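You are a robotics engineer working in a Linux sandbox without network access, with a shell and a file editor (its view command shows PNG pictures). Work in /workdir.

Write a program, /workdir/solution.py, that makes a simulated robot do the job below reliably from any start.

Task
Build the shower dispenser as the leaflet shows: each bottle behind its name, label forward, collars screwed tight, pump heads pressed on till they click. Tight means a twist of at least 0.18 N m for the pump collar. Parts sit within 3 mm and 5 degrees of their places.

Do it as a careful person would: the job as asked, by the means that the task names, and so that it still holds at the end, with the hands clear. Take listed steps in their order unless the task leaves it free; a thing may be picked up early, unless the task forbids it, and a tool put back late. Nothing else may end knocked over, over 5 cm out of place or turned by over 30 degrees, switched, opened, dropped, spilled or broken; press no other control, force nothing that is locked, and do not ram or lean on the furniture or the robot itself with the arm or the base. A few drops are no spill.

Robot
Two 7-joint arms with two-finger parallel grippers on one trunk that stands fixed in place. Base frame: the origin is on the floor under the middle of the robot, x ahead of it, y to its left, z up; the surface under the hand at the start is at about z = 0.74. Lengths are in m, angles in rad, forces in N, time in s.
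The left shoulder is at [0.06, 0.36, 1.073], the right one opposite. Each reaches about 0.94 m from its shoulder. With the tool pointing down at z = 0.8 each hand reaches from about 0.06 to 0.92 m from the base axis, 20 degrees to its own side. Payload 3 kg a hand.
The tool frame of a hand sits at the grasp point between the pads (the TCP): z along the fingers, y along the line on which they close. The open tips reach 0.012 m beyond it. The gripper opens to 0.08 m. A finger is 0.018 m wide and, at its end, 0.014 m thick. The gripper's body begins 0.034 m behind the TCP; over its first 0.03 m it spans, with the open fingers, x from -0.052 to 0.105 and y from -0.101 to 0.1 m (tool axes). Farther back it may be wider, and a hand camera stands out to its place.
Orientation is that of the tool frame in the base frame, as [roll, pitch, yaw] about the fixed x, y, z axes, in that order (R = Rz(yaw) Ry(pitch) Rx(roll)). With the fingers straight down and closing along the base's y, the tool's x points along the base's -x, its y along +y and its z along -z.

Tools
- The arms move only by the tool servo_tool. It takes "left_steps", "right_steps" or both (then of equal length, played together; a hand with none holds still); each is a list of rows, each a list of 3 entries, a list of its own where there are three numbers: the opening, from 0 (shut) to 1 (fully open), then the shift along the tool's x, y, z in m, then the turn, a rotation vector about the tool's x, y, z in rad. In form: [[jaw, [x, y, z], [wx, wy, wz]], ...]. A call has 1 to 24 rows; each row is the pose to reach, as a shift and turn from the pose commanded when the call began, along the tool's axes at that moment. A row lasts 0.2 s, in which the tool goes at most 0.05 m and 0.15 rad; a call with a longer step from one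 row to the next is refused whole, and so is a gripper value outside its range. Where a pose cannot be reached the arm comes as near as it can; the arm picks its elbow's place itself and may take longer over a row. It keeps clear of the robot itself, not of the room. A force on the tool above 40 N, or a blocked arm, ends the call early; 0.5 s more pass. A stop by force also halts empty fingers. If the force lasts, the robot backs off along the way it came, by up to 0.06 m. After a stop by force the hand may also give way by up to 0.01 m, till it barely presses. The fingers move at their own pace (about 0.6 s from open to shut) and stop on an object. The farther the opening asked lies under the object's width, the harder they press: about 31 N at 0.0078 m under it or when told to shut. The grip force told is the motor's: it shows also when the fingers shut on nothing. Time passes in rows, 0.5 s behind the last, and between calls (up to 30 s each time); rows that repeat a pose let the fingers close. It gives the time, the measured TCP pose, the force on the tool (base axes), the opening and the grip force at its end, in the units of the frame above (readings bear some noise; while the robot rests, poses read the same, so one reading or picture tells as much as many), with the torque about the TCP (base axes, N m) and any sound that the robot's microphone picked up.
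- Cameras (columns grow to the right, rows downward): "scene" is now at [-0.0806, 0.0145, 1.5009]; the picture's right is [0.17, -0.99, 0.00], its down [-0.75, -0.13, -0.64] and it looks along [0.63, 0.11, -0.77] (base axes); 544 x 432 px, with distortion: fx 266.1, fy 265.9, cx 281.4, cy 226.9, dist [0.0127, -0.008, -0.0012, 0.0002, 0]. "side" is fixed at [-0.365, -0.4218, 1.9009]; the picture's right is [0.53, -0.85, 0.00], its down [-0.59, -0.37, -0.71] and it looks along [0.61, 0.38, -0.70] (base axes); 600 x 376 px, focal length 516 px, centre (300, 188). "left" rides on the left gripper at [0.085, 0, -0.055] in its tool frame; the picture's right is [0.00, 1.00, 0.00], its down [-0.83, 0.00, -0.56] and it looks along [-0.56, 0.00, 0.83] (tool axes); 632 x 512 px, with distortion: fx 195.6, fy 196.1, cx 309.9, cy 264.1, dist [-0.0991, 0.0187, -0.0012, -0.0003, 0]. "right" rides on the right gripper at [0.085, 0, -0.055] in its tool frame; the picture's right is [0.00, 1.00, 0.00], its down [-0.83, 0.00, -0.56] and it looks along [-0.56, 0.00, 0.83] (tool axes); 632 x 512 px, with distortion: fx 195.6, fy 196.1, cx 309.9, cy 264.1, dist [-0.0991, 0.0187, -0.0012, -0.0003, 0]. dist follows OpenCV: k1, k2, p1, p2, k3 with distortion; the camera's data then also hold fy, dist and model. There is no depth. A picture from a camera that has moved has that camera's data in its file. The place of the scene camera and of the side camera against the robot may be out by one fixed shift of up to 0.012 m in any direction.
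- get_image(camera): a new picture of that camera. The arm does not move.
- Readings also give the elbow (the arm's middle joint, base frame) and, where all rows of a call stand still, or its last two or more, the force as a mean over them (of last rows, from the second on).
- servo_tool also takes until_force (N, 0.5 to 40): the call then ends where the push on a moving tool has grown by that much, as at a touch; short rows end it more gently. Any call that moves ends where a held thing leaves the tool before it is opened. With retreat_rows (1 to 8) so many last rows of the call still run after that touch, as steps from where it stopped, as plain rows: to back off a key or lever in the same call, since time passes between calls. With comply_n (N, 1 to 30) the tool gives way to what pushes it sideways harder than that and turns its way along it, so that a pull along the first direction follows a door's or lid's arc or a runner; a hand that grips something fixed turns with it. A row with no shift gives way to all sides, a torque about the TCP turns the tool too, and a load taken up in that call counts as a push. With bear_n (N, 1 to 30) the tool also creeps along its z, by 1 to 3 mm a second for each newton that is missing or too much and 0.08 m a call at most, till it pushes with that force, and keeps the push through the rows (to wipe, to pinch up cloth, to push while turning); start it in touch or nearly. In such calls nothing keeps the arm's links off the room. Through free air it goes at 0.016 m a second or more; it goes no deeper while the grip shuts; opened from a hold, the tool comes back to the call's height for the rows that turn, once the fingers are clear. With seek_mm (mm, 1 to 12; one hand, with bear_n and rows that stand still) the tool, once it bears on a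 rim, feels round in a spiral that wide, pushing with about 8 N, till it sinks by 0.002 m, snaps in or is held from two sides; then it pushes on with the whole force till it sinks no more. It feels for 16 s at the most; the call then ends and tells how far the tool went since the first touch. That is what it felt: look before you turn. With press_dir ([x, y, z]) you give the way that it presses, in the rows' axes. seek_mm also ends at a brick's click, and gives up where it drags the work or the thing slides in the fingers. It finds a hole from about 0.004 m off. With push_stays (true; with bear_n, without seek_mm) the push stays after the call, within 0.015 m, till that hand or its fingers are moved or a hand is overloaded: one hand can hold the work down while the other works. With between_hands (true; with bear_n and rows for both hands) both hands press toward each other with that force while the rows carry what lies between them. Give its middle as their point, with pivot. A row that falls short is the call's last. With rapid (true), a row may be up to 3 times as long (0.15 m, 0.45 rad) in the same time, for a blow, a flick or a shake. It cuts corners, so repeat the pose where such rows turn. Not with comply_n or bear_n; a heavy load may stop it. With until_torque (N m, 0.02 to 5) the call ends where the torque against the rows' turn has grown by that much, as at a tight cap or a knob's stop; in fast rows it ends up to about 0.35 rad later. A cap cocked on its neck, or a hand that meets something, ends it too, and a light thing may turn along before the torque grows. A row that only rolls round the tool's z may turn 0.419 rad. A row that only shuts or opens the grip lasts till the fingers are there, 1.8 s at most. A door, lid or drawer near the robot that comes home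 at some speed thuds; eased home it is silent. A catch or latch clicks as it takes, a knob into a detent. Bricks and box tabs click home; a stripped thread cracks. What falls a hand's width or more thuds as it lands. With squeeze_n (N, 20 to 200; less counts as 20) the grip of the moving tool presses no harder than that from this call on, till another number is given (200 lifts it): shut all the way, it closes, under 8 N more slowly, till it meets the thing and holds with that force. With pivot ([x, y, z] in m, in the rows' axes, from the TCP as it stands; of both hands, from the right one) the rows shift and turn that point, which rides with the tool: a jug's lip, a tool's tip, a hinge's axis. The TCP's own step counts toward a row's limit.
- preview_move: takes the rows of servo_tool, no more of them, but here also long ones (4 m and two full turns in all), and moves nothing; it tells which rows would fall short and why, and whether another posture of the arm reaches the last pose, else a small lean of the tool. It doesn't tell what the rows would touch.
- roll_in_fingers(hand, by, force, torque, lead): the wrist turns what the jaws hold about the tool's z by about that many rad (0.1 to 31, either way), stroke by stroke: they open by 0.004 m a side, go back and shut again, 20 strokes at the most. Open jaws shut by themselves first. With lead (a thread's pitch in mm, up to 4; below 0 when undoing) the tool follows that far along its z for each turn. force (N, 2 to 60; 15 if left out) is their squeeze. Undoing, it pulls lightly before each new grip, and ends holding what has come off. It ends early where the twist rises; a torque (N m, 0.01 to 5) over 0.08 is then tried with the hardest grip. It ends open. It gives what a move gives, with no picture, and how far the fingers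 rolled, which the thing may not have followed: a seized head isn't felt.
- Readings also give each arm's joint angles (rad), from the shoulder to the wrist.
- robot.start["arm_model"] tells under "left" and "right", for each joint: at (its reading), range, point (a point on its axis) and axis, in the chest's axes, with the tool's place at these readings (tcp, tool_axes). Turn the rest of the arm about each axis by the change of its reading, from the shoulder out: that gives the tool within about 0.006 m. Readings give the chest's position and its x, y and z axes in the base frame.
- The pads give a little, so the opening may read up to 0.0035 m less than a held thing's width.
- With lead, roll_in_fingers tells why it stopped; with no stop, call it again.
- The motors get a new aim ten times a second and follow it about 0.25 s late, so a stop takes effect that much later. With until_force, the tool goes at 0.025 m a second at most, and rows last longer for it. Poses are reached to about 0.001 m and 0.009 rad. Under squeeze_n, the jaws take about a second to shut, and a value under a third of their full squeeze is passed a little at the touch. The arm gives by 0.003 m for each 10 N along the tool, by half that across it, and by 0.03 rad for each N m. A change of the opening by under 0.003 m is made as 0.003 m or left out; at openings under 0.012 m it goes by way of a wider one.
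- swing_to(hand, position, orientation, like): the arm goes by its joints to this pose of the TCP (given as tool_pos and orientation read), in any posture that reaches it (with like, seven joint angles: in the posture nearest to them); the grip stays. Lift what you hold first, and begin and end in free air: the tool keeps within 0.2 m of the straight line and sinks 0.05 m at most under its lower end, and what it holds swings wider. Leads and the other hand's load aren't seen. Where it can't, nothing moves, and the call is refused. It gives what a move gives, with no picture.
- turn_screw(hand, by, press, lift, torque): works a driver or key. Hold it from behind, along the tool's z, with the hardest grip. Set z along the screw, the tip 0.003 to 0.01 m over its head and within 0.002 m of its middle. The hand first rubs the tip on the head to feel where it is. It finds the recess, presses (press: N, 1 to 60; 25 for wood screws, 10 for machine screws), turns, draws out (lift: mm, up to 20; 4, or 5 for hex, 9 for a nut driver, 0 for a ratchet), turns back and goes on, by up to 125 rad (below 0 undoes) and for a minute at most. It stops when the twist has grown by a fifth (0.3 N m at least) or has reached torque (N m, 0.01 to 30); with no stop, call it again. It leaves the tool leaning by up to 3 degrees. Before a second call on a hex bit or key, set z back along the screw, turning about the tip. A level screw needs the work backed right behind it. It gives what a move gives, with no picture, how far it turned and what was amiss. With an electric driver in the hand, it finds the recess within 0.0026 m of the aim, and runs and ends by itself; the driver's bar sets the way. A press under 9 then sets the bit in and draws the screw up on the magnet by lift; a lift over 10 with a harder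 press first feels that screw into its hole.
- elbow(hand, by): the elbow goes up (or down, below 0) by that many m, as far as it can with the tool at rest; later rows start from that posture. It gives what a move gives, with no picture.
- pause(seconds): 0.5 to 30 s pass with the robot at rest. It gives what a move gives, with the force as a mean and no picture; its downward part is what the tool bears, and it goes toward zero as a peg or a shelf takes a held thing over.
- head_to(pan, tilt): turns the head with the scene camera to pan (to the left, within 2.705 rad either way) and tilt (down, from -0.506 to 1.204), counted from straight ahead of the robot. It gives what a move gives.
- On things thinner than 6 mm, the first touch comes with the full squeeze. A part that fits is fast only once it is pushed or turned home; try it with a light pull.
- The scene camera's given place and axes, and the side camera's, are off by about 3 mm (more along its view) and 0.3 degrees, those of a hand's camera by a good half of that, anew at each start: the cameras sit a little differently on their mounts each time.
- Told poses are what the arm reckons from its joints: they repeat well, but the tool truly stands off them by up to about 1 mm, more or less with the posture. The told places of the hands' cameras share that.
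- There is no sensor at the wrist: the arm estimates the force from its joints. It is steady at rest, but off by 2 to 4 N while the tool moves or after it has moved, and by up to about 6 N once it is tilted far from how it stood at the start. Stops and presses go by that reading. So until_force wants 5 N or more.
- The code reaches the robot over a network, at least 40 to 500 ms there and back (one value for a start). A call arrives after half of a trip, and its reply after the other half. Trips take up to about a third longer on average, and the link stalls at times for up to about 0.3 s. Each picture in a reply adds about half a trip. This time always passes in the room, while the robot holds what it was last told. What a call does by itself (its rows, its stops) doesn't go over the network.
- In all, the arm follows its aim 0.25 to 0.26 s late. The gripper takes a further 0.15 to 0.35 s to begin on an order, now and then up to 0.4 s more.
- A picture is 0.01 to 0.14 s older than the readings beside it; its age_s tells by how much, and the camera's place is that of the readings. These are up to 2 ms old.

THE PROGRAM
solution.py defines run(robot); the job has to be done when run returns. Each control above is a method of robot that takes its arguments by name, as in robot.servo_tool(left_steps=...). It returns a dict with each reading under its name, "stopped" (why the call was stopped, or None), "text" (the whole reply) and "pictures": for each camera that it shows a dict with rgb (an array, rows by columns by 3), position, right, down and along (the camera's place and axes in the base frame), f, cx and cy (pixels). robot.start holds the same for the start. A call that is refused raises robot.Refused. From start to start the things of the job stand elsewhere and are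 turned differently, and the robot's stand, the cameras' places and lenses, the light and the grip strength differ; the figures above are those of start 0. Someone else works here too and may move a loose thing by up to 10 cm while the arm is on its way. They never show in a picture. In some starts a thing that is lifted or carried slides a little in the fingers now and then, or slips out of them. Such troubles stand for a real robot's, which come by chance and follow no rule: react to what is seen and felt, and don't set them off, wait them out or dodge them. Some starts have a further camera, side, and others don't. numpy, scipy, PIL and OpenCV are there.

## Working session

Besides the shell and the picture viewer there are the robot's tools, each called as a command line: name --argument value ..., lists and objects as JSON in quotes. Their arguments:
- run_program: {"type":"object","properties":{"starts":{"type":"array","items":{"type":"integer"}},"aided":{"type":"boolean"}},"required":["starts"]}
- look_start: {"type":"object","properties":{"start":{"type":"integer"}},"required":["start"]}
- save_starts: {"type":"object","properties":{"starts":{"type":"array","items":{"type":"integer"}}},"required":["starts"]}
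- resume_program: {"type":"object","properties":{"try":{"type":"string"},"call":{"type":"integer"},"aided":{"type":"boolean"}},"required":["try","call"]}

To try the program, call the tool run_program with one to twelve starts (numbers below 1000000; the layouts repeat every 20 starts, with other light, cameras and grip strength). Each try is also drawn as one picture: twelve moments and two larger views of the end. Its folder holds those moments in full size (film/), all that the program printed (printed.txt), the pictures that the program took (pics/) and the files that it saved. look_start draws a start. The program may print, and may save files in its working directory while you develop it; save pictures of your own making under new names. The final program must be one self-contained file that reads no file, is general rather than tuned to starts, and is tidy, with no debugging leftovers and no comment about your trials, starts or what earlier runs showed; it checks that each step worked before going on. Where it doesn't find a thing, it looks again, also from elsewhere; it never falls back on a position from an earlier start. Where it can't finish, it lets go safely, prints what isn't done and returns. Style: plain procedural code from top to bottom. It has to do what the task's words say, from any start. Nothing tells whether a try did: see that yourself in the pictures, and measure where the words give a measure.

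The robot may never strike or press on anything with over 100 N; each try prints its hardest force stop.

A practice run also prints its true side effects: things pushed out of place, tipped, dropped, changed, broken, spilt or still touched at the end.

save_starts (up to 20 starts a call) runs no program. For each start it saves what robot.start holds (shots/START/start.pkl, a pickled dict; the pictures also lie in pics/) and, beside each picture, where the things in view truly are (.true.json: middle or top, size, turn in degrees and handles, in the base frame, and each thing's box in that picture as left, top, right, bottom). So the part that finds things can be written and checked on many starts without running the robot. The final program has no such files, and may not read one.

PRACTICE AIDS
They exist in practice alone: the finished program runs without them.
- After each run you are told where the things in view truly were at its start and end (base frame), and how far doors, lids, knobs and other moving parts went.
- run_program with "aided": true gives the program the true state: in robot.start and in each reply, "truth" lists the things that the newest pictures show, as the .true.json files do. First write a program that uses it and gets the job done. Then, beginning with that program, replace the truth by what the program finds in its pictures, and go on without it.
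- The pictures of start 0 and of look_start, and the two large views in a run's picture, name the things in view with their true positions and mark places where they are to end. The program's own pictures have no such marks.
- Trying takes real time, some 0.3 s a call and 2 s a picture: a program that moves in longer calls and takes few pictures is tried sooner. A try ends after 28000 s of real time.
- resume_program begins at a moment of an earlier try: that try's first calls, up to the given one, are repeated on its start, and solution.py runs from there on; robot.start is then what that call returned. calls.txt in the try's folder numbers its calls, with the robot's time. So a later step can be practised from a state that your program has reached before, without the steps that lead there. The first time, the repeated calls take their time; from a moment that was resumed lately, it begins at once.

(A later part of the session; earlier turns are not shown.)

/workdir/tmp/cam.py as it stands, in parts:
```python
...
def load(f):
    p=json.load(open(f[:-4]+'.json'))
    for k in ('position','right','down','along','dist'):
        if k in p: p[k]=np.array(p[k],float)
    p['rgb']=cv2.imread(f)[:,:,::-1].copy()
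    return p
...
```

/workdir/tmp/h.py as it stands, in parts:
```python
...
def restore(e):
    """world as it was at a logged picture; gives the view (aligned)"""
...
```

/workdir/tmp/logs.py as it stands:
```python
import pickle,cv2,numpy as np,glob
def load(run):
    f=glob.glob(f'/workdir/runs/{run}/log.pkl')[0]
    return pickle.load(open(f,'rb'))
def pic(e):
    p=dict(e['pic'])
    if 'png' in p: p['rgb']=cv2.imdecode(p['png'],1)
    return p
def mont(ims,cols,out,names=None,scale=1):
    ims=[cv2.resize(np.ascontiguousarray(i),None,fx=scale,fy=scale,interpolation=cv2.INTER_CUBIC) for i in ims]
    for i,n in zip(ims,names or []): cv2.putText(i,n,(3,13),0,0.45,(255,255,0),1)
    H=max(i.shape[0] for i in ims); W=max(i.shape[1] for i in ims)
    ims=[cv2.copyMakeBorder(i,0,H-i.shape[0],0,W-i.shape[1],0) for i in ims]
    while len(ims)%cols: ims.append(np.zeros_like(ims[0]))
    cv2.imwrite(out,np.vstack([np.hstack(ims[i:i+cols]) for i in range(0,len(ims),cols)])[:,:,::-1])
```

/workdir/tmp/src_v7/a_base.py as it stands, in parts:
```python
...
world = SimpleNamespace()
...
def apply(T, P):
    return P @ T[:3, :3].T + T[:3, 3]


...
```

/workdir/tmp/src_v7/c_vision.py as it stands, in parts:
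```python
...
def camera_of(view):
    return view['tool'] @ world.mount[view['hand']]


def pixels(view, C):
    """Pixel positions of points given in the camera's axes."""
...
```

run_program --starts '[350,351,352,353]' --aided true

```text
start 350: the program ran to its end; ended at 840 s after 509 calls; force stops 0; side effects: none; picture: runs/047_start350/film.png
truly, at the start (base frame, m): locking bar middle [0.52, 0.15, 0.764], turned -90.0 degrees; square shampoo bottle middle [0.62, 0.4, 0.81], turned -90.0 degrees; dispenser pump middle [0.72, -0.03, 0.808], turned -90.0 degrees; square conditioner bottle middle [0.731, 0.328, 0.81], turned 77.0 degrees; dispenser pump middle [0.72, -0.09, 0.808], turned -90.0 degrees; square shower gel bottle middle [0.72, 0.44, 0.81], turned -90.0 degrees; dispenser pump middle [0.72, -0.15, 0.808], turned -90.0 degrees; pump collar middle [0.63, -0.025, 0.759], turned -90.0 degrees; pump head middle [0.536, -0.025, 0.761], turned -90.0 degrees; pump collar middle [0.63, -0.091, 0.759], turned -90.0 degrees; pump head middle [0.565, -0.108, 0.761], turned 97.0 degrees; pump collar middle [0.641, -0.172, 0.759], turned -120.0 degrees; pump head middle [0.54, -0.167, 0.761], turned -94.0 degrees; letter box lock of flat 7 middle [0.662, -0.46, 0.99], turned to 0.0 degrees (shut 0.0, open 90.0); letter box door of flat 7 middle [0.762, -0.446, 1.007], turned to 0.0 degrees (shut 0.0, open 88.0); letter flap of flat 7 middle [0.762, -0.446, 1.04], turned to -0.0 degrees (shut 0.0, open 80.0)
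truly, at the end (base frame, m): locking bar middle [0.66, 0.15, 0.858], turned -90.0 degrees; square shampoo bottle middle [0.66, 0.218, 0.817], turned -90.0 degrees; dispenser pump middle [0.661, 0.218, 0.851], turned -38.0 degrees; square conditioner bottle middle [0.66, 0.15, 0.817], turned -89.0 degrees; dispenser pump middle [0.66, 0.151, 0.851], turned -25.0 degrees; square shower gel bottle middle [0.66, 0.082, 0.817], turned -89.0 degrees; dispenser pump middle [0.661, 0.083, 0.851], turned -35.0 degrees; pump collar middle [0.647, 0.128, 0.876], turned -72.0 degrees; pump head middle [0.536, -0.025, 0.761], turned -90.0 degrees; pump collar middle [0.665, 0.218, 0.898], turned 109.0 degrees; pump head middle [0.565, -0.108, 0.761], turned 97.0 degrees; pump collar middle [0.613, -0.01, 0.769], turned -29.0 degrees; pump head middle [0.54, -0.167, 0.761], turned -94.0 degrees; dispenser caddy middle [0.66, 0.15, 0.817], turned -90.0 degrees; grey work board middle [0.63, 0.15, 0.786], turned -90.0 degrees; shower dispenser leaflet middle [1.004, 0.072, 0.873], turned -71.0 degrees
truly, parts that move: letter box lock of flat 7 turns from 0 (shut) to 90 (open) degrees: 0 at the start, 0 to 0 on the way, 0 at the end; letter box door of flat 7 turns from 0 (shut) to 88 (open) degrees: 0 at the start, 0 to 0 on the way, 0 at the end; letter flap of flat 7 turns from 0 (shut) to 80 (open) degrees: -0 at the start, -0 to -0 on the way, -0 at the end; letter flap of flat 8 turns from 0 (shut) to 80 (open) degrees: -0 at the start, -0 to -0 on the way, -0 at the end; letter box door of flat 8 turns from 0 (shut) to 88 (open) degrees: 0 at the start, 0 to 0 on the way, 0 at the end; letter box door of flat 6 turns from 0 (shut) to 88 (open) degrees: 0 at the start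, 0 to 0 on the way, 0 at the end
CRASH RuntimeError('no way')

start 351: the program ran to its end; ended at 1755 s after 875 calls; force stops 0; side effects: sd head2 is still touched; picture: runs/047_start351/film.png
truly, at the start (base frame, m): locking bar middle [0.52, 0.1, 0.764], turned -90.0 degrees; square shampoo bottle middle [0.624, 0.316, 0.81], turned -69.0 degrees; dispenser pump middle [0.72, -0.08, 0.808], turned -90.0 degrees; square conditioner bottle middle [0.701, 0.282, 0.81], turned -113.0 degrees; dispenser pump middle [0.72, -0.14, 0.808], turned -90.0 degrees; square shower gel bottle middle [0.706, 0.368, 0.81], turned -146.0 degrees; dispenser pump middle [0.72, -0.2, 0.808], turned -90.0 degrees; pump collar middle [0.63, -0.075, 0.759], turned -90.0 degrees; pump head middle [0.536, -0.075, 0.761], turned -90.0 degrees; pump collar middle [0.63, -0.141, 0.759], turned -90.0 degrees; pump head middle [0.536, -0.141, 0.761], turned -90.0 degrees; pump collar middle [0.63, -0.207, 0.759], turned -90.0 degrees; pump head middle [0.536, -0.207, 0.761], turned -90.0 degrees; letter flap of flat 8 middle [0.492, -0.496, 1.04], turned to -0.0 degrees (shut 0.0, open 80.0); letter box door of flat 8 middle [0.492, -0.496, 1.007], turned to 0.0 degrees (shut 0.0, open 88.0); letter box door of flat 6 middle [0.492, -0.496, 1.132], turned to 0.0 degrees (shut 0.0, open 88.0)
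truly, at the end (base frame, m): locking bar middle [0.66, 0.1, 0.858], turned -90.0 degrees; square shampoo bottle middle [0.66, 0.168, 0.817], turned -90.0 degrees; dispenser pump middle [0.661, 0.168, 0.851], turned -95.0 degrees; square conditioner bottle middle [0.66, 0.1, 0.817], turned -91.0 degrees; dispenser pump middle [0.66, 0.101, 0.851], turned -88.0 degrees; square shower gel bottle middle [0.66, 0.032, 0.817], turned -92.0 degrees; dispenser pump middle [0.66, 0.032, 0.851], turned -38.0 degrees; pump collar middle [0.66, 0.168, 0.873], turned -67.0 degrees; pump head middle [0.652, 0.168, 0.904], turned -88.0 degrees; pump collar middle [0.66, 0.1, 0.873], turned -69.0 degrees; pump head middle [0.617, -0.022, 0.761], turned -20.0 degrees; pump collar middle [0.66, 0.032, 0.873], turned -135.0 degrees; pump head middle [0.538, -0.117, 0.861], turned -114.0 degrees; grey work board middle [0.63, 0.1, 0.786], turned -90.0 degrees; dispenser caddy middle [0.66, 0.1, 0.817], turned -90.0 degrees; letter box door of flat 8 middle [0.492, -0.496, 1.007], turned to 0.0 degrees (shut 0.0, open 88.0)
truly, parts that move: letter flap of flat 8 turns from 0 (shut) to 80 (open) degrees: -0 at the start, -0 to -0 on the way, -0 at the end; letter box door of flat 8 turns from 0 (shut) to 88 (open) degrees: 0 at the start, 0 to 0 on the way, 0 at the end; letter box door of flat 6 turns from 0 (shut) to 88 (open) degrees: 0 at the start, 0 to 0 on the way, 0 at the end; letter box lock of flat 7 turns from 0 (shut) to 90 (open) degrees: 0 at the start, 0 to 0 on the way, 0 at the end; letter flap of flat 7 turns from 0 (shut) to 80 (open) degrees: -0 at the start, -0 to -0 on the way, -0 at the end; letter box door of flat 7 turns from 0 (shut) to 88 (open) degrees: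 0 at the start, 0 to 0 on the way, 0 at the end; letter box lock of flat 8 turns from 0 (shut) to 90 (open) degrees: 0 at the start, 0 to 0 on the way, 0 at the end
Stopped: the arm does not reach. Not done: bottles, locking bar, pumps, collars, pump heads.
The hand is not clear of the work: the arm does not reach.

start 352: the program ran to its end; ended at 1128 s after 727 calls; force stops 0; side effects: none; picture: runs/047_start352/film.png
truly, at the start (base frame, m): locking bar middle [0.47, 0.05, 0.764], turned -90.0 degrees; square shampoo bottle middle [0.57, 0.3, 0.81], turned -90.0 degrees; dispenser pump middle [0.67, -0.13, 0.808], turned -90.0 degrees; square conditioner bottle middle [0.67, 0.23, 0.81], turned -90.0 degrees; dispenser pump middle [0.67, -0.19, 0.808], turned -90.0 degrees; square shower gel bottle middle [0.67, 0.34, 0.81], turned -90.0 degrees; dispenser pump middle [0.67, -0.25, 0.808], turned -90.0 degrees; pump collar middle [0.58, -0.125, 0.759], turned -90.0 degrees; pump head middle [0.486, -0.125, 0.761], turned -90.0 degrees; pump collar middle [0.593, -0.185, 0.759], turned -156.0 degrees; pump head middle [0.498, -0.171, 0.761], turned -124.0 degrees; pump collar middle [0.58, -0.257, 0.759], turned -90.0 degrees; pump head middle [0.486, -0.257, 0.761], turned -90.0 degrees; letter box door of flat 6 middle [0.442, -0.546, 1.132], turned to 0.0 degrees (shut 0.0, open 88.0); letter flap of flat 6 middle [0.442, -0.546, 1.165], turned to -0.0 degrees (shut 0.0, open 80.0); letter flap of flat 8 middle [0.442, -0.546, 1.04], turned to -0.0 degrees (shut 0.0, open 80.0)
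truly, at the end (base frame, m): locking bar middle [0.61, 0.05, 0.858], turned -90.0 degrees; square shampoo bottle middle [0.61, 0.118, 0.817], turned -90.0 degrees; dispenser pump middle [0.611, 0.117, 0.851], turned -91.0 degrees; square conditioner bottle middle [0.61, 0.05, 0.817], turned -91.0 degrees; dispenser pump middle [0.611, 0.051, 0.851], turned -95.0 degrees; square shower gel bottle middle [0.611, -0.018, 0.817], turned -90.0 degrees; dispenser pump middle [0.611, -0.018, 0.851], turned -90.0 degrees; pump collar middle [0.611, 0.117, 0.884], turned 118.0 degrees; pump head middle [0.486, -0.125, 0.761], turned -90.0 degrees; pump collar middle [0.616, -0.174, 0.759], turned -95.0 degrees; pump head middle [0.498, -0.171, 0.761], turned -124.0 degrees; pump collar middle [0.548, -0.154, 0.759], turned -144.0 degrees; pump head middle [0.486, -0.257, 0.761], turned -90.0 degrees; letter flap of flat 8 middle [0.442, -0.546, 1.04], turned to -0.0 degrees (shut 0.0, open 80.0); letter box door of flat 8 middle [0.442, -0.546, 1.007], turned to 0.0 degrees (shut 0.0, open 88.0); letter box door of flat 6 middle [0.442, -0.546, 1.132], turned to 0.0 degrees (shut 0.0, open 88.0)
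truly, parts that move: letter box door of flat 6 turns from 0 (shut) to 88 (open) degrees: 0 at the start, 0 to 0 on the way, 0 at the end; letter flap of flat 6 turns from 0 (shut) to 80 (open) degrees: -0 at the start, -0 to -0 on the way, -0 at the end; letter flap of flat 8 turns from 0 (shut) to 80 (open) degrees: -0 at the start, -0 to -0 on the way, -0 at the end; letter box lock of flat 7 turns from 0 (shut) to 90 (open) degrees: 0 at the start, 0 to 0 on the way, 0 at the end; letter flap of flat 7 turns from 0 (shut) to 80 (open) degrees: -0 at the start, -0 to -0 on the way, -0 at the end; letter box door of flat 8 turns from 0 (shut) to 88 (open) degrees: 0 at the start, 0 to 0 on the way, 0 at the end; letter box door of flat 7 turns from 0 (shut) to 88 (open) degrees: 0 at the start, 0 to 0 on the way, 0 at the end
Stopped: a part has been moved. Not done: bottles, locking bar, pumps, collars, pump heads.

start 353: the program ran to its end; ended at 1114 s after 723 calls; force stops 0; side effects: none; picture: runs/047_start353/film.png
truly, at the start (base frame, m): locking bar middle [0.57, 0.05, 0.764], turned -90.0 degrees; square shampoo bottle middle [0.67, 0.3, 0.81], turned -90.0 degrees; dispenser pump middle [0.77, -0.13, 0.808], turned -90.0 degrees; square conditioner bottle middle [0.77, 0.23, 0.81], turned -90.0 degrees; dispenser pump middle [0.77, -0.19, 0.808], turned -90.0 degrees; square shower gel bottle middle [0.758, 0.331, 0.81], turned 162.0 degrees; dispenser pump middle [0.77, -0.25, 0.808], turned -90.0 degrees; pump collar middle [0.68, -0.125, 0.759], turned -90.0 degrees; pump head middle [0.615, -0.102, 0.761], turned 139.0 degrees; pump collar middle [0.68, -0.191, 0.759], turned -90.0 degrees; pump head middle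 [0.586, -0.191, 0.761], turned -90.0 degrees; pump collar middle [0.693, -0.272, 0.759], turned -60.0 degrees; pump head middle [0.586, -0.257, 0.761], turned -90.0 degrees; letter box door of flat 8 middle [0.542, -0.546, 1.007], turned to 0.0 degrees (shut 0.0, open 88.0); letter flap of flat 8 middle [0.542, -0.546, 1.04], turned to -0.0 degrees (shut 0.0, open 80.0); letter box door of flat 6 middle [0.542, -0.546, 1.132], turned to 0.0 degrees (shut 0.0, open 88.0)
truly, at the end (base frame, m): locking bar middle [0.709, 0.05, 0.858], turned -90.0 degrees; square shampoo bottle middle [0.711, 0.118, 0.817], turned -90.0 degrees; dispenser pump middle [0.711, -0.019, 0.851], turned -91.0 degrees; square conditioner bottle middle [0.71, 0.051, 0.817], turned -90.0 degrees; dispenser pump middle [0.71, 0.119, 0.851], turned -78.0 degrees; square shower gel bottle middle [0.711, -0.019, 0.817], turned -90.0 degrees; dispenser pump middle [0.71, 0.05, 0.851], turned -90.0 degrees; pump collar middle [0.71, 0.119, 0.884], turned 82.0 degrees; pump head middle [0.615, -0.102, 0.761], turned 139.0 degrees; pump collar middle [0.71, 0.118, 0.898], turned 37.0 degrees; pump head middle [0.586, -0.191, 0.761], turned -90.0 degrees; pump collar middle [0.729, -0.231, 0.759], turned 163.0 degrees; pump head middle [0.586, -0.257, 0.761], turned -90.0 degrees; letter flap of flat 8 middle [0.542, -0.546, 1.04], turned to -0.0 degrees (shut 0.0, open 80.0); letter box door of flat 8 middle [0.542, -0.546, 1.007], turned to 0.0 degrees (shut 0.0, open 88.0); letter box door of flat 6 middle [0.542, -0.546, 1.132], turned to 0.0 degrees (shut 0.0, open 88.0)
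truly, parts that move: letter box door of flat 8 turns from 0 (shut) to 88 (open) degrees: 0 at the start, 0 to 0 on the way, 0 at the end; letter flap of flat 8 turns from 0 (shut) to 80 (open) degrees: -0 at the start, -0 to -0 on the way, -0 at the end; letter box door of flat 6 turns from 0 (shut) to 88 (open) degrees: 0 at the start, 0 to 0 on the way, 0 at the end; letter box door of flat 7 turns from 0 (shut) to 88 (open) degrees: 0 at the start, 0 to 0 on the way, 0 at the end; letter box door of flat 5 turns from 0 (shut) to 88 (open) degrees: 0 at the start, 0 to 0 on the way, 0 at the end; letter flap of flat 5 turns from 0 (shut) to 80 (open) degrees: -0 at the start, -0 to -0 on the way, -0 at the end
Stopped: INJECTED drop. Not done: bottles, locking bar, pumps, collars, pump heads.
```

```bash
cd /workdir; cat tmp/o1.txt; for s in 350 351 352 353; do echo "=== $s"; sed -n '/install collar/,$p' runs/047_start$s/log.txt | grep -v "caddy (\|stroke\|seat (\|HEARD\|LOSE\|INJECTED\|locate\|picked\|held change\|hover" | sed "s/'pump collar', //g; s/'pump head', //g; s/array//g" | cut -c1-210 | head -42; done
```

```text
0 kit [0.61 0.15] collar 1 [ -45. -161.] lean 90 BAD 1s
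1 kit [0.66 0.  ] head 0 [-109. -203.] lean 180 Rr16t150 Rl18t130 Rl9t45 l2 664s
2 kit [0.66 0.05] collar 1 [-63. -89.] lean 90 BAD 1s
3 kit [0.76 0.05] head 0 [-52. -91.] lean 180 Rl13t150 Rr17t130 Rr14t45 r4t25 434s
4 kit [ 0.56 -0.05] head 2 [ -93. -283.] lean 90 Rr8t90 Rr9t45 r2 58s
5 kit [0.71 0.1 ] head 2 [ -45. -153.] lean 180 Rr10t175 Rr14t130 Rr10t45 r3 156s
6 kit [0.71 0.  ] collar 1 [ -56. -245.] lean 90 Rr10t90 Rr7t50 l1 186s
7 kit [0.66 0.15] head 0 [-111. -128.] lean 90 Rr10t90 Rr9t40 l2 259s
8 kit [0.61 0.  ] collar 1 [ -47. -161.] lean 90 BAD 1s
9 kit [0.76 0.  ] head 1 [ -89. -241.] lean 180 Rr19t145 Rr9t45 r3t5 64s
10 kit [0.66 0.1 ] collar 1 [ -19. -155.] lean 180 BAD 2s
11 kit [ 0.61 -0.05] head 1 [ -64. -245.] lean 90 Rr13t90 Rr10t45 r2 98s
=== 350
 306 #180  == install collar 2 (-30.2 -175.2 -0.2 y0 l0.1)
 306 #180  pick right cost 6.0 tilt 15 yaw 25 open 50 (0.1 68.2 120.0 y20 l0.0)
 335 #189  NOTE DROP collar at 0.63
 351 #200  NOTE round collar (16.0 -97.8 46.6 y1 l88.8) cpu 8 [(([-13., -22., 124.]), -72.0, 31), (([ -30., -241.,    7.]), -90.0, 0), (([ -19., -322.,    7.]), -120.0, 0)]
 365 #203  == install collar 2 (-30.3 -241.1 -0.1 y0 l0.1)
 365 #203  pick right cost 4.8 tilt 20 yaw -20 open 50 (0.1 68.2 120.0 y65 l0.0)
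 387 #213  NOTE DROP collar at 0.47
 406 #226  NOTE round collar (-110.2 -135.6 0.0 y0 l0.0) cpu 1 [(([-13., -22., 124.]), -72.0, 31), (([-110., -136.,    7.]), 64.0, 180), (([ -19., -322.,    7.]), -120.0, 0)]
 413 #229  == install collar 2 (-110.2 -135.6 0.0 y0 l0.0)
 413 #229  pick right cost 5.0 tilt 15 yaw 50 open 50 (0.1 68.2 120.0 y-5 l0.0)
 450 #247  lowered dz 4.8 [1.2, 1.3, 3.0]
 454 #251  seen (0.5 68.7 124.9 y-5 l0.0) 0.89 err [-0.1  0.5 -0.6] y-153 true tilt 180
 454 #251  NOT YET collar (0.5 68.7 124.9 y-5 l0.0) err [-0.1  0.5 -0.6] y-153 true tilt 180 cpu 83
 454 #251  == install collar 2 (0.5 68.7 124.9 y-5 l0.0)
 454 #251  pick left cost 1.3 tilt 0 yaw -40 open 50 (0.3 68.6 120.0 y-5 l0.0)
 486 #270  lowered dz 5.1 [0.8, -0.7, 0.3]
 489 #274  seen (0.2 68.1 125.4 y-5 l0.0) 0.79 err [ 0.6 -0.1 -0.1] y-153 true tilt 180
 489 #274  NOT YET collar (0.2 68.1 125.4 y-5 l0.0) err [ 0.6 -0.1 -0.1] y-153 true tilt 180 cpu 87
 489 #274  == install collar 2 (0.2 68.1 125.4 y-5 l0.0)
 489 #274  pick left cost 1.3 tilt 0 yaw -40 open 50 (0.1 68.0 120.0 y-5 l0.0)
 514 #291  lowered dz 5.3 [1.2, 0.1, 0.6]
 519 #295  seen (0.6 67.5 125.3 y-5 l0.0) 0.82 err [ 0.   0.3 -0.2] y-154 true tilt 180
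 519 #295  NOT YET collar (0.6 67.5 125.3 y-5 l0.0) err [ 0.   0.3 -0.2] y-154 true tilt 180 cpu 90
 519 #295  == install collar 2 (0.6 67.5 125.3 y-5 l0.0)
 519 #295  pick left cost 1.5 tilt 0 yaw -60 open 50 (-0.1 67.6 120.0 y20 l0.0)
 544 #312  lowered dz 5.0 [-0.4, 0.3, 1.7]
 548 #316  seen (0.4 67.1 125.7 y20 l0.0) 0.83 err [-0.2 -0.1  0.2] y-154 true tilt 180
 548 #316  NOT YET collar (0.4 67.1 125.7 y20 l0.0) err [-0.2 -0.1  0.2] y-154 true tilt 180 cpu 94
 548 #316  == install collar 2 (0.4 67.1 125.7 y20 l0.0)
 548 #316  pick left cost 1.3 tilt 0 yaw -65 open 50 (-0.2 67.4 120.0 y20 l0.0)
 573 #333  lowered dz 5.3 [0.6, -0.2, 0.7]
 577 #337  seen (0.0 66.2 124.7 y20 l0.1) 0.80 err [ 0.4 -1.  -0.8] y-155 true tilt 180
 577 #337  NOT YET collar (0.0 66.2 124.7 y20 l0.1) err [ 0.4 -1.  -0.8] y-155 true tilt 180 cpu 98
 577 #337  == install collar 2 (0.0 66.2 124.7 y20 l0.1)
 577 #337  pick left cost 1.4 tilt 0 yaw -85 open 50 (-0.3 67.3 120.0 y30 l0.0)
 603 #354  lowered dz 5.0 [0.3, -0.5, 0.2]
 607 #358  seen (0.1 66.9 125.8 y30 l0.0) 0.84 err [-0.4 -0.3  0.3] y-154 true tilt 180
 607 #358  NOT YET collar (0.1 66.9 125.8 y30 l0.0) err [-0.4 -0.3  0.3] y-154 true tilt 180 cpu 102
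 607 #358  == install collar 2 (0.1 66.9 125.8 y30 l0.0)
 607 #358  pick left cost 1.5 tilt 0 yaw -80 open 50 (-0.5 67.5 120.0 y30 l0.0)
 632 #375  lowered dz 4.9 [1.3, -0.6, -0.1]
 636 #379  seen (0.2 66.7 125.3 y30 l0.0) 0.84 err [-0.4 -0.5 -0.2] y-154 true tilt 180
=== 351
 290 #184  == install collar 2 (-30.2 -175.2 -0.1 y-0 l0.0)
 290 #184  pick right cost 3.8 tilt 10 yaw 25 open 50 (0.4 68.0 120.0 y15 l0.0)
 310 #193  NOTE DROP collar at 0.12
 324 #204  NOTE round collar (-23.9 -155.4 0.0 y-0 l0.0) cpu 1 [(([ -24., -156.,    8.]), -89.0, 0), (([ -30., -241.,    8.]), -90.0, 0), (([ -30., -307.,    8.]), -90.0, 0)]
 330 #207  == install collar 2 (-30.3 -241.2 -0.0 y-0 l0.0)
 330 #207  pick right cost 4.0 tilt 10 yaw -25 open 50 (0.2 68.1 120.0 y65 l0.0)
 355 #216  NOTE DROP collar at 0.39
 370 #227  NOTE round collar (16.5 -78.9 46.4 y-0 l88.9) cpu 8 [(([ -24., -156.,    8.]), -89.0, 0), (([ -76., -267.,    8.]), -52.0, 0), (([ -30., -307.,    8.]), -90.0, 0)]
 382 #230  == install collar 2 (-30.3 -307.3 -0.0 y-0 l0.1)
 382 #230  pick right cost 3.0 tilt 10 yaw -20 open 50 (0.1 68.2 120.0 y60 l0.0)
 405 #239  NOTE DROP collar at 0.66
 421 #250  NOTE round collar (-66.1 -65.4 16.4 y5 l91.0) cpu 5 [(([ -24., -156.,    8.]), -89.0, 0), (([ -76., -267.,    8.]), -52.0, 0), (([-73., -67.,  18.]), -83.0, 90)]
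 431 #253  == install collar 2 (-23.9 -155.4 0.0 y-0 l0.0)
 431 #253  pick right cost 6.8 tilt 15 yaw 30 open 50 (0.1 68.3 120.0 y10 l0.0)
 466 #271  lowered dz 2.2 [3.0, 0.4, 0.8]
 470 #275  seen (-0.1 67.8 120.0 y10 l0.0) 0.76 err [-0.5 -0.4 -0.7] y-24 true tilt 0
 470 #275  INSTALLED collar (-0.1 67.8 120.0 y10 l0.0) err [-0.5 -0.4 -0.7] y-24 true tilt 0 cpu 87
 479 #281  seen (-0.4 68.4 120.5 y10 l0.0) 0.75 err [-0.7  0.2 -0.2] y-24 true tilt 0
 545 #311  STOP stopped in row 15 (left hand): the torque grew by the amount asked; the commanded pose is now the measured one
 554 #316  seen (0.3 68.1 114.5 y-0 l0.0) 0.68 err [-0.  -0.1 -0.2] y-21 true tilt 0
 554 #316  == install collar 1 (16.5 -78.9 46.4 y-0 l88.9)
 554 #316  RELAY None
 554 #316  NOTE relay cpu 1
 554 #316  TROUBLE there is no way to take the collar
 570 #325  NOTE round collar (42.0 -163.2 92.5 y176 l92.1) cpu 9 [(([  0.,  68., 122.]), -69.0, 0), (([ -76., -267.,    8.]), -53.0, 0), (([-73., -67.,  18.]), -83.0, 90)]
 584 #328  == install collar 1 (42.0 -163.2 92.5 y176 l92.1)
 584 #328  RELAY (-146.4 -106.2 17.0 y30 l90.0)
 584 #328  NOTE relay cpu 106
 584 #328  pick right cost 9.1 tilt 90 yaw 0 open 50 (-146.4 -106.2 17.0 y30 l90.0)
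 623 #334  TROUBLE a part has been moved
 634 #342  NOTE round collar (-76.3 -267.2 -0.0 y-0 l0.1) cpu 1 [(([  0.,  68., 122.]), -69.0, 0), (([ -76., -267.,    8.]), -53.0, 0), (([-73., -67.,  18.]), -83.0, 90)]
 639 #345  == install collar 1 (-76.3 -267.2 -0.0 y-0 l0.1)
 639 #345  pick right cost 1.7 tilt 0 yaw 0 open 50 (0.1 0.1 120.0 y0 l0.0)
 666 #363  lowered dz 3.0 [2.2, -0.3, 1.0]
 670 #367  seen (-0.4 0.7 120.4 y0 l0.0) 0.74 err [-0.6 -0.5 -0.3] y-34 true tilt 0
 670 #367  INSTALLED collar (-0.4 0.7 120.4 y0 l0.0) err [-0.6 -0.5 -0.3] y-34 true tilt 0 cpu 207
 678 #371  seen (0.4 0.5 120.3 y0 l0.0) 0.74 err [ 0.2 -0.7 -0.4] y-34 true tilt 0
 739 #397  STOP stopped in row 9 (right hand): the torque grew by the amount asked; the commanded pose is now the measured one
 752 #405  STOP stopped in row 7 (right hand): the torque grew by the amount asked; the commanded pose is now the measured one
 762 #410  STOP stopped in row 3 (right hand): the torque grew by the amount asked; the commanded pose is now the measured one
 769 #415  STOP stopped in row 3 (right hand): the torque grew by the amount asked; the commanded pose is now the measured one
 780 #423  STOP stopped in row 3 (right hand): the torque grew by the amount asked; the commanded pose is now the measured one
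=== 352
 275 #181  == install collar 2 (-30.3 -307.2 -0.0 y0 l0.1)
 275 #181  pick right cost 1.6 tilt 0 yaw 30 open 50 (0.2 68.2 120.0 y10 l0.0)
 295 #190  NOTE DROP collar at 0.19
 309 #201  NOTE round collar (-59.4 -206.9 -0.0 y0 l0.0) cpu 8 [(([ -30., -175.,    7.]), -90.0, 0), (([ -17., -235.,    7.]), -156.0, 0), (([ -62., -204.,    7.]), -144.0, 180)]
 322 #204  == install collar 2 (-59.4 -206.9 -0.0 y0 l0.0)
 322 #204  pick right cost 3.2 tilt 0 yaw 10 open 50 (0.1 68.2 120.0 y30 l0.0)
 336 #208  TROUBLE a part has been moved
 348 #216  NOTE round collar (-64.5 -205.9 10.9 y179 l177.6) cpu 8 [(([ -30., -175.,    7.]), -90.0, 0), (([ -17., -235.,    7.]), -156.0, 0), (([ -62., -204.,    7.]), -144.0, 180)]
 361 #219  == install collar 2 (-17.3 -235.2 -0.1 y0 l0.0)
 361 #219  pick right cost 4.2 tilt 5 yaw -20 open 50 (0.1 68.3 120.0 y60 l0.0)
 383 #228  NOTE DROP collar at 0.19
 397 #239  NOTE round collar (5.9 -224.1 -0.0 y0 l0.1) cpu 1 [(([ -30., -175.,    7.]), -90.0, 0), (([   6., -224.,    7.]), -95.0, 0), (([ -62., -204.,    7.]), -144.0, 180)]
 403 #242  == install collar 2 (-30.2 -175.2 -0.2 y0 l0.1)
 403 #242  pick right cost 5.8 tilt 5 yaw 15 open 50 (0.1 68.3 120.0 y25 l0.0)
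 431 #251  NOTE DROP collar at 0.68
 446 #262  NOTE round collar (17.8 -92.7 47.3 y179 l93.1) cpu 8 [(([-62., -36.,   7.]), -19.0, 180), (([   6., -224.,    7.]), -95.0, 0), (([ -62., -204.,    7.]), -144.0, 180)]
 459 #265  == install collar 2 (5.9 -224.1 -0.0 y0 l0.1)
 459 #265  pick right cost 7.4 tilt 25 yaw 15 open 50 (0.1 68.3 120.0 y25 l0.0)
 473 #270  TROUBLE a part has been moved
 486 #279  NOTE round collar (-62.3 -36.9 -0.1 y0 l0.2) cpu 1 [(([-62., -36.,   7.]), -19.0, 180), (([   6., -224.,    7.]), -95.0, 0), (([ -62., -204.,    7.]), -144.0, 180)]
 492 #282  == install collar 2 (-62.3 -36.9 -0.1 y0 l0.2)
 492 #282  pick right cost 5.3 tilt 20 yaw 0 open 50 (0.1 68.3 120.0 y40 l0.0)
 539 #300  lowered dz 4.5 [-0.1, 0.1, 0.9]
 543 #304  seen (-0.2 68.5 125.4 y40 l0.0) 0.86 err [0.1 0.2 0. ] y-69 true tilt 180
 543 #304  NOT YET collar (-0.2 68.5 125.4 y40 l0.0) err [0.1 0.2 0. ] y-69 true tilt 180 cpu 133
 543 #304  == install collar 2 (-0.2 68.5 125.4 y40 l0.0)
 543 #304  pick left cost 1.4 tilt 0 yaw -85 open 50 (0.6 68.7 120.0 y40 l0.0)
 592 #342  lowered dz 4.9 [0.6, -0.8, 1.3]
 596 #346  seen (0.0 66.7 125.6 y40 l0.0) 0.78 err [0.3 0.4 0.2] y-70 true tilt 180
 596 #346  NOT YET collar (0.0 66.7 125.6 y40 l0.0) err [0.3 0.4 0.2] y-70 true tilt 180 cpu 140
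 596 #346  == install collar 2 (0.0 66.7 125.6 y40 l0.0)
 596 #346  pick left cost 1.2 tilt 0 yaw -90 open 50 (0.0 67.9 120.0 y40 l0.0)
 621 #363  lowered dz 5.1 [1.7, 2.0, 2.9]
 624 #367  seen (0.6 67.7 125.8 y40 l0.0) 0.83 err [-0.1  0.3  0.5] y-70 true tilt 180
 624 #367  NOT YET collar (0.6 67.7 125.8 y40 l0.0) err [-0.1  0.3  0.5] y-70 true tilt 180 cpu 146
 624 #367  == install collar 2 (0.6 67.7 125.8 y40 l0.0)
 624 #367  pick left cost 1.5 tilt 0 yaw -100 open 50 (-0.1 67.9 120.0 y50 l0.0)
 649 #384  lowered dz 4.9 [-0.8, -0.3, 0.2]
 653 #388  seen (0.2 67.3 125.6 y50 l0.0) 0.82 err [ 0.5 -0.   0.3] y-70 true tilt 180
 653 #388  NOT YET collar (0.2 67.3 125.6 y50 l0.0) err [ 0.5 -0.   0.3] y-70 true tilt 180 cpu 152
 653 #388  == install collar 2 (0.2 67.3 125.6 y50 l0.0)
 653 #388  pick left cost 1.3 tilt 0 yaw -105 open 50 (-0.0 68.0 120.0 y55 l0.0)
=== 353
 285 #181  == install collar 2 (-17.2 -322.2 -0.0 y0 l0.0)
 285 #181  pick right cost 2.8 tilt 10 yaw 20 open 50 (0.1 68.0 120.0 y20 l0.0)
 305 #190  NOTE DROP collar at 0.17
 321 #201  NOTE round collar (19.0 -281.0 0.0 y0 l0.1) cpu 1 [(([ -30., -174.,    7.]), -90.0, 0), (([ -30., -240.,    7.]), -90.0, 0), (([  19., -280.,    7.]), 163.0, 180)]
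 326 #204  == install collar 2 (-30.1 -175.2 -0.2 y0 l0.1)
 326 #204  pick right cost 4.0 tilt 10 yaw 25 open 50 (-0.1 67.9 120.0 y15 l0.0)
 352 #213  NOTE DROP collar at 0.51
 366 #224  NOTE round collar (-94.1 -24.5 0.0 y0 l0.1) cpu 1 [(([-95., -24.,   7.]), 112.0, 180), (([ -30., -240.,    7.]), -90.0, 0), (([  19., -280.,    7.]), 163.0, 180)]
 372 #227  == install collar 2 (-94.1 -24.5 0.0 y0 l0.1)
 372 #227  pick left cost 1.6 tilt 0 yaw -10 open 50 (-0.1 68.0 120.0 y-35 l0.0)
 410 #247  lowered dz 5.0 [1.0, -1.4, -0.1]
 414 #251  seen (0.3 69.5 125.9 y-35 l0.0) 0.81 err [ 0.2 -0.2  0.9] y157 true tilt 180
 414 #251  NOT YET collar (0.3 69.5 125.9 y-35 l0.0) err [ 0.2 -0.2  0.9] y157 true tilt 180 cpu 70
 414 #251  == install collar 2 (0.3 69.5 125.9 y-35 l0.0)
 414 #251  pick left cost 1.4 tilt 0 yaw -25 open 50 (-0.1 68.0 120.0 y-35 l0.0)
 442 #268  lowered dz 5.2 [-0.3, -2.0, 0.3]
 446 #272  seen (0.3 69.9 125.6 y-35 l0.0) 0.80 err [1.2 0.3 0.6] y158 true tilt 180
 446 #272  NOT YET collar (0.3 69.9 125.6 y-35 l0.0) err [1.2 0.3 0.6] y158 true tilt 180 cpu 79
 446 #272  == install collar 2 (0.3 69.9 125.6 y-35 l0.0)
 446 #272  pick left cost 1.5 tilt 0 yaw -10 open 50 (0.0 68.0 120.0 y-35 l0.0)
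 475 #289  lowered dz 5.0 [1.0, 0.0, 1.5]
 478 #293  seen (0.3 70.0 125.9 y-35 l0.0) 0.77 err [ 1.2 -0.7  0.8] y158 true tilt 180
 478 #293  NOT YET collar (0.3 70.0 125.9 y-35 l0.0) err [ 1.2 -0.7  0.8] y158 true tilt 180 cpu 89
 478 #293  == install collar 2 (0.3 70.0 125.9 y-35 l0.0)
 478 #293  pick left cost 1.5 tilt 0 yaw -35 open 50 (-0.1 68.0 120.0 y-35 l0.0)
 531 #335  TROUBLE the collar does not go in
 541 #342  == install collar 2 (1.5 69.3 143.2 y-35 l0.3)
 541 #342  pick left cost 1.6 tilt 0 yaw -40 open 50 (-0.0 68.2 120.0 y-35 l0.0)
 554 #346  TROUBLE a part has been moved
 565 #353  NOTE round collar (30.6 60.2 30.5 y0 l88.6) cpu 8 [(([  4.,  71., 146.]), 80.0, 145), (([ -30., -240.,    7.]), -90.0, 0), (([  19., -280.,    7.]), 163.0, 180)]
 578 #356  == install collar 2 (-30.3 -241.2 -0.1 y0 l0.0)
 578 #356  pick right cost 2.8 tilt 10 yaw 15 open 50 (-0.0 68.1 120.0 y25 l0.0)
 604 #367  NOTE DROP collar at 0.13
 618 #378  NOTE round collar (-26.2 -188.4 0.0 y0 l0.1) cpu 1 [(([  4.,  71., 146.]), 80.0, 145), (([ -26., -187.,    7.]), -86.0, 0), (([  19., -280.,    7.]), 163.0, 180)]
 624 #381  == install collar 2 (-26.2 -188.4 0.0 y0 l0.1)
 624 #381  pick right cost 2.8 tilt 10 yaw 20 open 50 (-0.2 68.1 120.0 y20 l0.0)
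 656 #399  lowered dz 19.1 [-0.3, -2.3, 1.6]
 660 #403  seen (-0.0 68.0 139.0 y20 l0.0) 0.80 err [-0.1 -0.6 -0. ] y-5 true tilt 0
 660 #403  NOT YET collar (-0.0 68.0 139.0 y20 l0.0) err [-0.1 -0.6 -0. ] y-5 true tilt 0 cpu 132
 660 #403  == install collar 2 (-0.0 68.0 139.0 y20 l0.0)
 660 #403  pick left cost 1.2 tilt 0 yaw -65 open 50 (-0.2 67.8 120.0 y20 l0.0)
 691 #422  lowered dz 18.9 [0.1, -2.5, -0.2]
```

```bash
cd /workdir/tmp && pkill -f t55.py; cat > t56.py <<'EOF'
from h import *
ims=[];names=[]
for run,n,xy in (('047_start350',226,(-110,-136)),('047_start350',233,(-110,-136)),('047_start350',237,(-110,-136)),('047_start350',251,(0,68)),('047_start352',201,(-62,-204)),('047_start352',208,(-62,-204)),('047_start352',262,(-62,-36)),('047_start351',227,(-76,-267)),('047_start351',250,(-73,-67)),('047_start351',246,(-73,-67)),('047_start353',224,(-95,-24)),('047_start350',200,(-13,-22))):
    L=load(run); e=min((e for e in L if 'pic' in e),key=lambda e:abs(e['n']-n)); v=restore(e)
    tr=min((t for t in e['truth'] if 'collar' in t['name']),key=lambda t:norm(apply(inv(world.kit),np.array(t['centre']))[:2]*1000-xy))
    c=np.array(tr['centre']); C=apply(inv(camera_of(v)),c); r=int(0.032*196/C[2])
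    u=np.clip(pixels(v,C),r,[632-r,512-r]).astype(int)
    im=cv2.resize(v['rgb'][u[1]-r:u[1]+r,u[0]-r:u[0]+r],(260,260),interpolation=cv2.INTER_CUBIC)[::-1,::-1]
    ims.append(np.clip(im*1.5,0,255).astype(np.uint8)); names.append('%s %d t%s'%(run[-3:],e['n'],tr['tilt']))
mont(ims,4,'m.png',names)
EOF
python3 t56.py; cd ..; sed -n '/install collar 0/,$p' runs/047_start351/log.txt | grep -v "caddy (\|stroke\|seat (\|HEARD\|LOSE\|INJECTED\|locate\|picked\|STOP" | sed "s/'pump collar', //g; s/'pump head', //g; s/array//g" | cut -c1-200 | head -90
```

```text
 786 #428  == install collar 0 (-66.1 -65.4 16.4 y5 l91.0)
 786 #428  RELAY (-151.2 243.0 17.0 y-10 l90.0)
 786 #428  NOTE relay cpu 99
 786 #428  pick left cost 8.2 tilt 80 yaw -170 open 50 (-151.2 243.0 17.0 y-10 l90.0)
 828 #434  hover (-66.8 -65.5 17.1 y2 l90.2) err [ 6.1  1.2 19.4] y-5 true tilt 90
 844 #444  held change [0.4 0.1 0. ] [-0.  0. -0.] err [-1.3 -7.3 17.7] y89 true tilt 90
 848 #447  held change [ 0.  0. -0.] [-0.  0. -0.] err [-2.3 -7.5 17.2] y89 true tilt 90
 852 #449  lowered dz -0.4 [-0.2, 1.0, -0.6]
 865 #458  NOTE round collar (-144.4 255.9 16.4 y76 l90.3) cpu 4 [(([  0.,  68., 122.]), -69.0, 0), (([  0.,   0., 122.]), -69.0, 0), (([-145.,  249.,   18.]), 169.0, 90)]
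 865 #458  NOT YET collar (-144.4 255.9 16.4 y76 l90.3) err [ 1.   6.5 18.7] y177 true tilt 90 cpu 312
 865 #458  == install collar 0 (-144.4 255.9 16.4 y76 l90.3)
 865 #458  RELAY (-157.1 300.0 17.0 y-90 l90.0)
 865 #458  NOTE relay cpu 49
 865 #458  pick left cost 6.6 tilt 90 yaw 10 open 50 (-157.1 300.0 17.0 y-90 l90.0)
 900 #462  hover (-144.5 255.7 16.9 y74 l90.1) err [ 1.   6.3 19.2] y176 true tilt 90
 916 #472  held change [ 0. -0. -0.] [-0.   0.1  0. ] err [-8.   0.2 22.2] y-92 true tilt 91
 920 #475  held change [-0.  0. -0.] [0.  0.1 0. ] err [-8.2  0.  21.2] y-89 true tilt 90
 924 #477  lowered dz -0.4 [0.3, 0.8, -0.7]
 935 #486  NOTE round collar (-193.2 210.7 17.9 y-177 l91.7) cpu 4 [(([  0.,  68., 122.]), -69.0, 0), (([  0.,   0., 122.]), -69.0, 0), (([-149.,  303.,   18.]), -90.0, 90)]
 935 #486  NOT YET collar (-193.2 210.7 17.9 y-177 l91.7) err [-43.7 -92.8  24.2] y-177 true tilt 90 cpu 365
 935 #486  == install collar 0 (-193.2 210.7 17.9 y-177 l91.7)
 935 #486  RELAY (-147.3 101.3 10.2 y-160 l10.0)
 935 #486  NOTE relay cpu 19
 935 #486  pick left cost 7.1 tilt 40 yaw 5 open 50 (-147.3 101.3 10.2 y-160 l10.0)
 969 #494  TROUBLE a part has been moved
 984 #506  NOTE round collar (-157.5 303.8 16.2 y-8 l89.8) cpu 3 [(([  0.,  68., 122.]), -69.0, 0), (([  0.,   0., 122.]), -69.0, 0), (([-149.,  303.,   18.]), -90.0, 90)]
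 992 #509  == install collar 0 (-157.5 303.8 16.2 y-8 l89.8)
 992 #509  RELAY (27.0 250.3 10.2 y0 l10.0)
 992 #509  NOTE relay cpu 20
 992 #509  pick left cost 6.3 tilt 40 yaw -5 open 50 (27.0 250.3 10.2 y0 l10.0)
1023 #517  hover (-157.8 302.6 16.3 y-180 l92.2) err [-8.4 -0.8 22.6] y-180 true tilt 90
1043 #532  held change [-2.   0.2  1.8] [-0.7 -6.6 -0.1] err [-1.3 -0.1  2.5] y38 true tilt 7
1046 #535  held change [-0.1  0.  -0. ] [0.1 0.  0. ] err [-2.2  0.4  5.7] y38 true tilt 14
1050 #538  held change [-0.1  0.  -0. ] [0.1 0.  0. ] err [-3.   0.9  5.6] y38 true tilt 14
1053 #540  lowered dz -4.0 [-1.2, -0.1, 0.4]
1066 #550  NOTE round collar (26.5 250.3 -0.1 y-0 l0.0) cpu 1 [(([  0.,  68., 122.]), -69.0, 0), (([  0.,   0., 122.]), -69.0, 0), (([ 28., 250.,   8.]), -129.0, 0)]
1066 #550  NOT YET collar (26.5 250.3 -0.1 y-0 l0.0) err [-1.   0.1 -0.8] y39 true tilt 0 cpu 410
1066 #550  == install collar 0 (26.5 250.3 -0.1 y-0 l0.0)
1066 #550  pick left cost 1.5 tilt 0 yaw -40 open 50 (0.2 -67.7 120.0 y-0 l0.0)
1072 #554  hover (26.8 250.2 -0.0 y-0 l0.1) err [-0.8 -0.  -0.7] y39 true tilt 0
1086 #563  held change [-0.3  0.3 -0.2] [0.2 0.1 0. ] err [0.1 0.2 0.2] y30 true tilt 1
1089 #566  held change [-0.   0.1 -0. ] [0.1 0.1 0. ] err [-0.   0.2  0.3] y30 true tilt 1
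1093 #568  lowered dz 0.2 [0.0, 1.7, -0.6]
1097 #572  seen (-0.5 -68.2 120.7 y-0 l0.0) 0.74 err [-0.7  0.6 -0. ] y30 true tilt 0
1097 #572  INSTALLED collar (-0.5 -68.2 120.7 y-0 l0.0) err [-0.7  0.6 -0. ] y30 true tilt 0 cpu 412
1101 #576  seen (-0.9 -68.0 121.0 y-0 l0.0) 0.76 err [-1.1  0.7  0.3] y30 true tilt 0
1194 #621  seen (-0.7 -67.5 114.7 y-0 l0.0) 0.70 err [-0.8  0.3  0. ] y45 true tilt 0
1194 #621  == install head 2 (-115.3 -240.9 0.0 y1 l0.0)
1194 #621  pick right cost 2.6 tilt 10 yaw 0 open 36 (-0.0 68.4 143.0 y-0 l0.0)
1204 #627  hover (-115.2 -240.9 0.0 y-0 l0.1) err [ 0.3 -0.2 -0.7] y0 true tilt 0
1213 #632  NOTE DROP head at 0.27
1230 #644  NOTE round head (-46.3 -129.8 18.5 y-107 l178.3) cpu 4 [(([-124., -175.,   10.]), -90.0, 0), (([ -43., -122.,   10.]), -20.0, 180), (([-124., -307.,   10.]), -90.0, 0)]
1239 #647  == install head 2 (-115.2 -175.2 -0.0 y-0 l0.0)
1239 #647  pick right cost 2.6 tilt 10 yaw 0 open 36 (0.0 68.3 143.0 y-0 l0.0)
1245 #651  hover (-115.3 -175.0 -0.0 y-0 l0.0) err [ 0.2 -0.4 -0.7] y0 true tilt 0
1255 #656  NOTE DROP head at 0.58
1272 #668  NOTE round head (-144.8 -101.8 10.4 y3 l91.1) cpu 12 [(([-154.,  -93.,    9.]), -177.0, 90), (([ -43., -122.,   10.]), -20.0, 180), (([-124., -307.,   10.]), -90.0, 0)]
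1290 #671  == install head 2 (-115.3 -307.2 -0.0 y-0 l0.1)
1290 #671  pick right cost 3.3 tilt 10 yaw 0 open 36 (0.0 68.2 143.0 y-0 l0.0)
1295 #675  hover (-115.3 -307.0 -0.0 y-0 l0.1) err [ 0.4 -0.3 -0.7] y-0 true tilt 0
1304 #680  TROUBLE stopped in row 9 (right hand): the held thing left the tool; the commanded pose is now the measured one
1314 #689  NOTE round head (-97.3 -322.1 17.9 y140 l178.6) cpu 3 [(([-154.,  -93.,    9.]), -177.0, 90), (([ -43., -122.,   10.]), -20.0, 180), (([ -90., -328.,   10.]), -129.0, 180)]
1321 #692  == install head 2 (-144.8 -101.8 10.4 y3 l91.1)
1321 #692  RELAY (-148.3 -101.2 8.8 y41 l18.0)
1321 #692  NOTE relay cpu 59
1321 #692  pick right cost 15.9 tilt 45 yaw 105 open 36 (-148.3 -101.2 8.8 y41 l18.0)
1362 #700  hover (-144.7 -101.6 10.0 y3 l90.1) err [ 8.8 -0.5 17.3] y90 true tilt 90
1383 #715  held change [-0.  -0.   0.1] [-0.   0.2  0. ] err [ 2.7 -1.5  2.9] y4 true tilt 18
1388 #718  held change [-0.1 -0.   0. ] [-0.1  0.2 -0. ] err [ 1.8 -1.2  3.2] y4 true tilt 18
1391 #720  lowered dz -1.0 [1.3, 2.2, 1.8]
1408 #732  NOTE round head (-150.9 -101.4 -0.1 y10 l0.0) cpu 1 [(([-159., -103.,   10.]), -81.0, 0), (([ -43., -122.,   10.]), -20.0, 180), (([ -90., -328.,   10.]), -129.0, 180)]
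1408 #732  NOT YET head (-150.9 -101.4 -0.1 y10 l0.0) err [-0.4 -0.1 -0.8] y1 true tilt 0 cpu 496
1408 #732  == install head 2 (-150.9 -101.4 -0.1 y10 l0.0)
1408 #732  pick right cost 2.7 tilt 10 yaw 0 open 36 (0.1 68.3 143.0 y-0 l0.0)
1416 #736  hover (-150.7 -101.5 -0.0 y9 l0.0) err [-0.2 -0.2 -0.8] y0 true tilt 0
1430 #745  held change [ 0.  0. -0.] [ 0.1 -0.  -0.4] err [-0.2  0.5 -0.2] y-1 true tilt 0
1433 #748  held change [ 0.1  0.1 -0. ] [ 0.  -0.  -0.2] err [ 0.1  0.2 -0.5] y-1 true tilt 1
1441 #751  pressed [-1.7, -3.8, 19.6] (-1.3 67.9 143.7 y-179 l170.4)
1441 #751  lowered dz -14.4 [-1.7, -3.8, 19.6]
1446 #755  seen (0.8 68.2 143.2 y2 l0.0) 0.73 err [-0.  -0.3 -0.5] y-0 true tilt 1
1460 #760  pressed [-1.3, -0.4, 0.8] (2.4 67.7 173.6 y110 l179.7)
1463 #764  seen (0.9 68.5 143.6 y2 l0.1) 0.81 err [ 0.1 -0.1 -0.1] y-0 true tilt 0
1463 #764  INSTALLED head (0.9 68.5 143.6 y2 l0.1) err [ 0.1 -0.1 -0.1] y-0 true tilt 0 cpu 497
1463 #764  == install head 1 (-97.3 -322.1 17.9 y140 l178.6)
1463 #764  RELAY (-112.2 -194.0 20.4 y138 l107.7)
1463 #764  NOTE relay cpu 19
1463 #764  pick right cost 22.3 tilt 130 yaw 170 open 36 (-112.2 -194.0 20.4 y138 l107.7)
1496 #774  hover (-96.4 -322.0 17.8 y139 l178.1) err [-12.9  11.1  17.1] y178 true tilt 180
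1517 #789  held change [-0.   0.2  0. ] [-0.  -0.1  0. ] err [-15.8  14.7  15.4] y-177 true tilt 107
1521 #792  held change [ 0.1  0.  -0. ] [ 0.  -0.  -0.6] err [-15.9  14.2  16.2] y-173 true tilt 107
```

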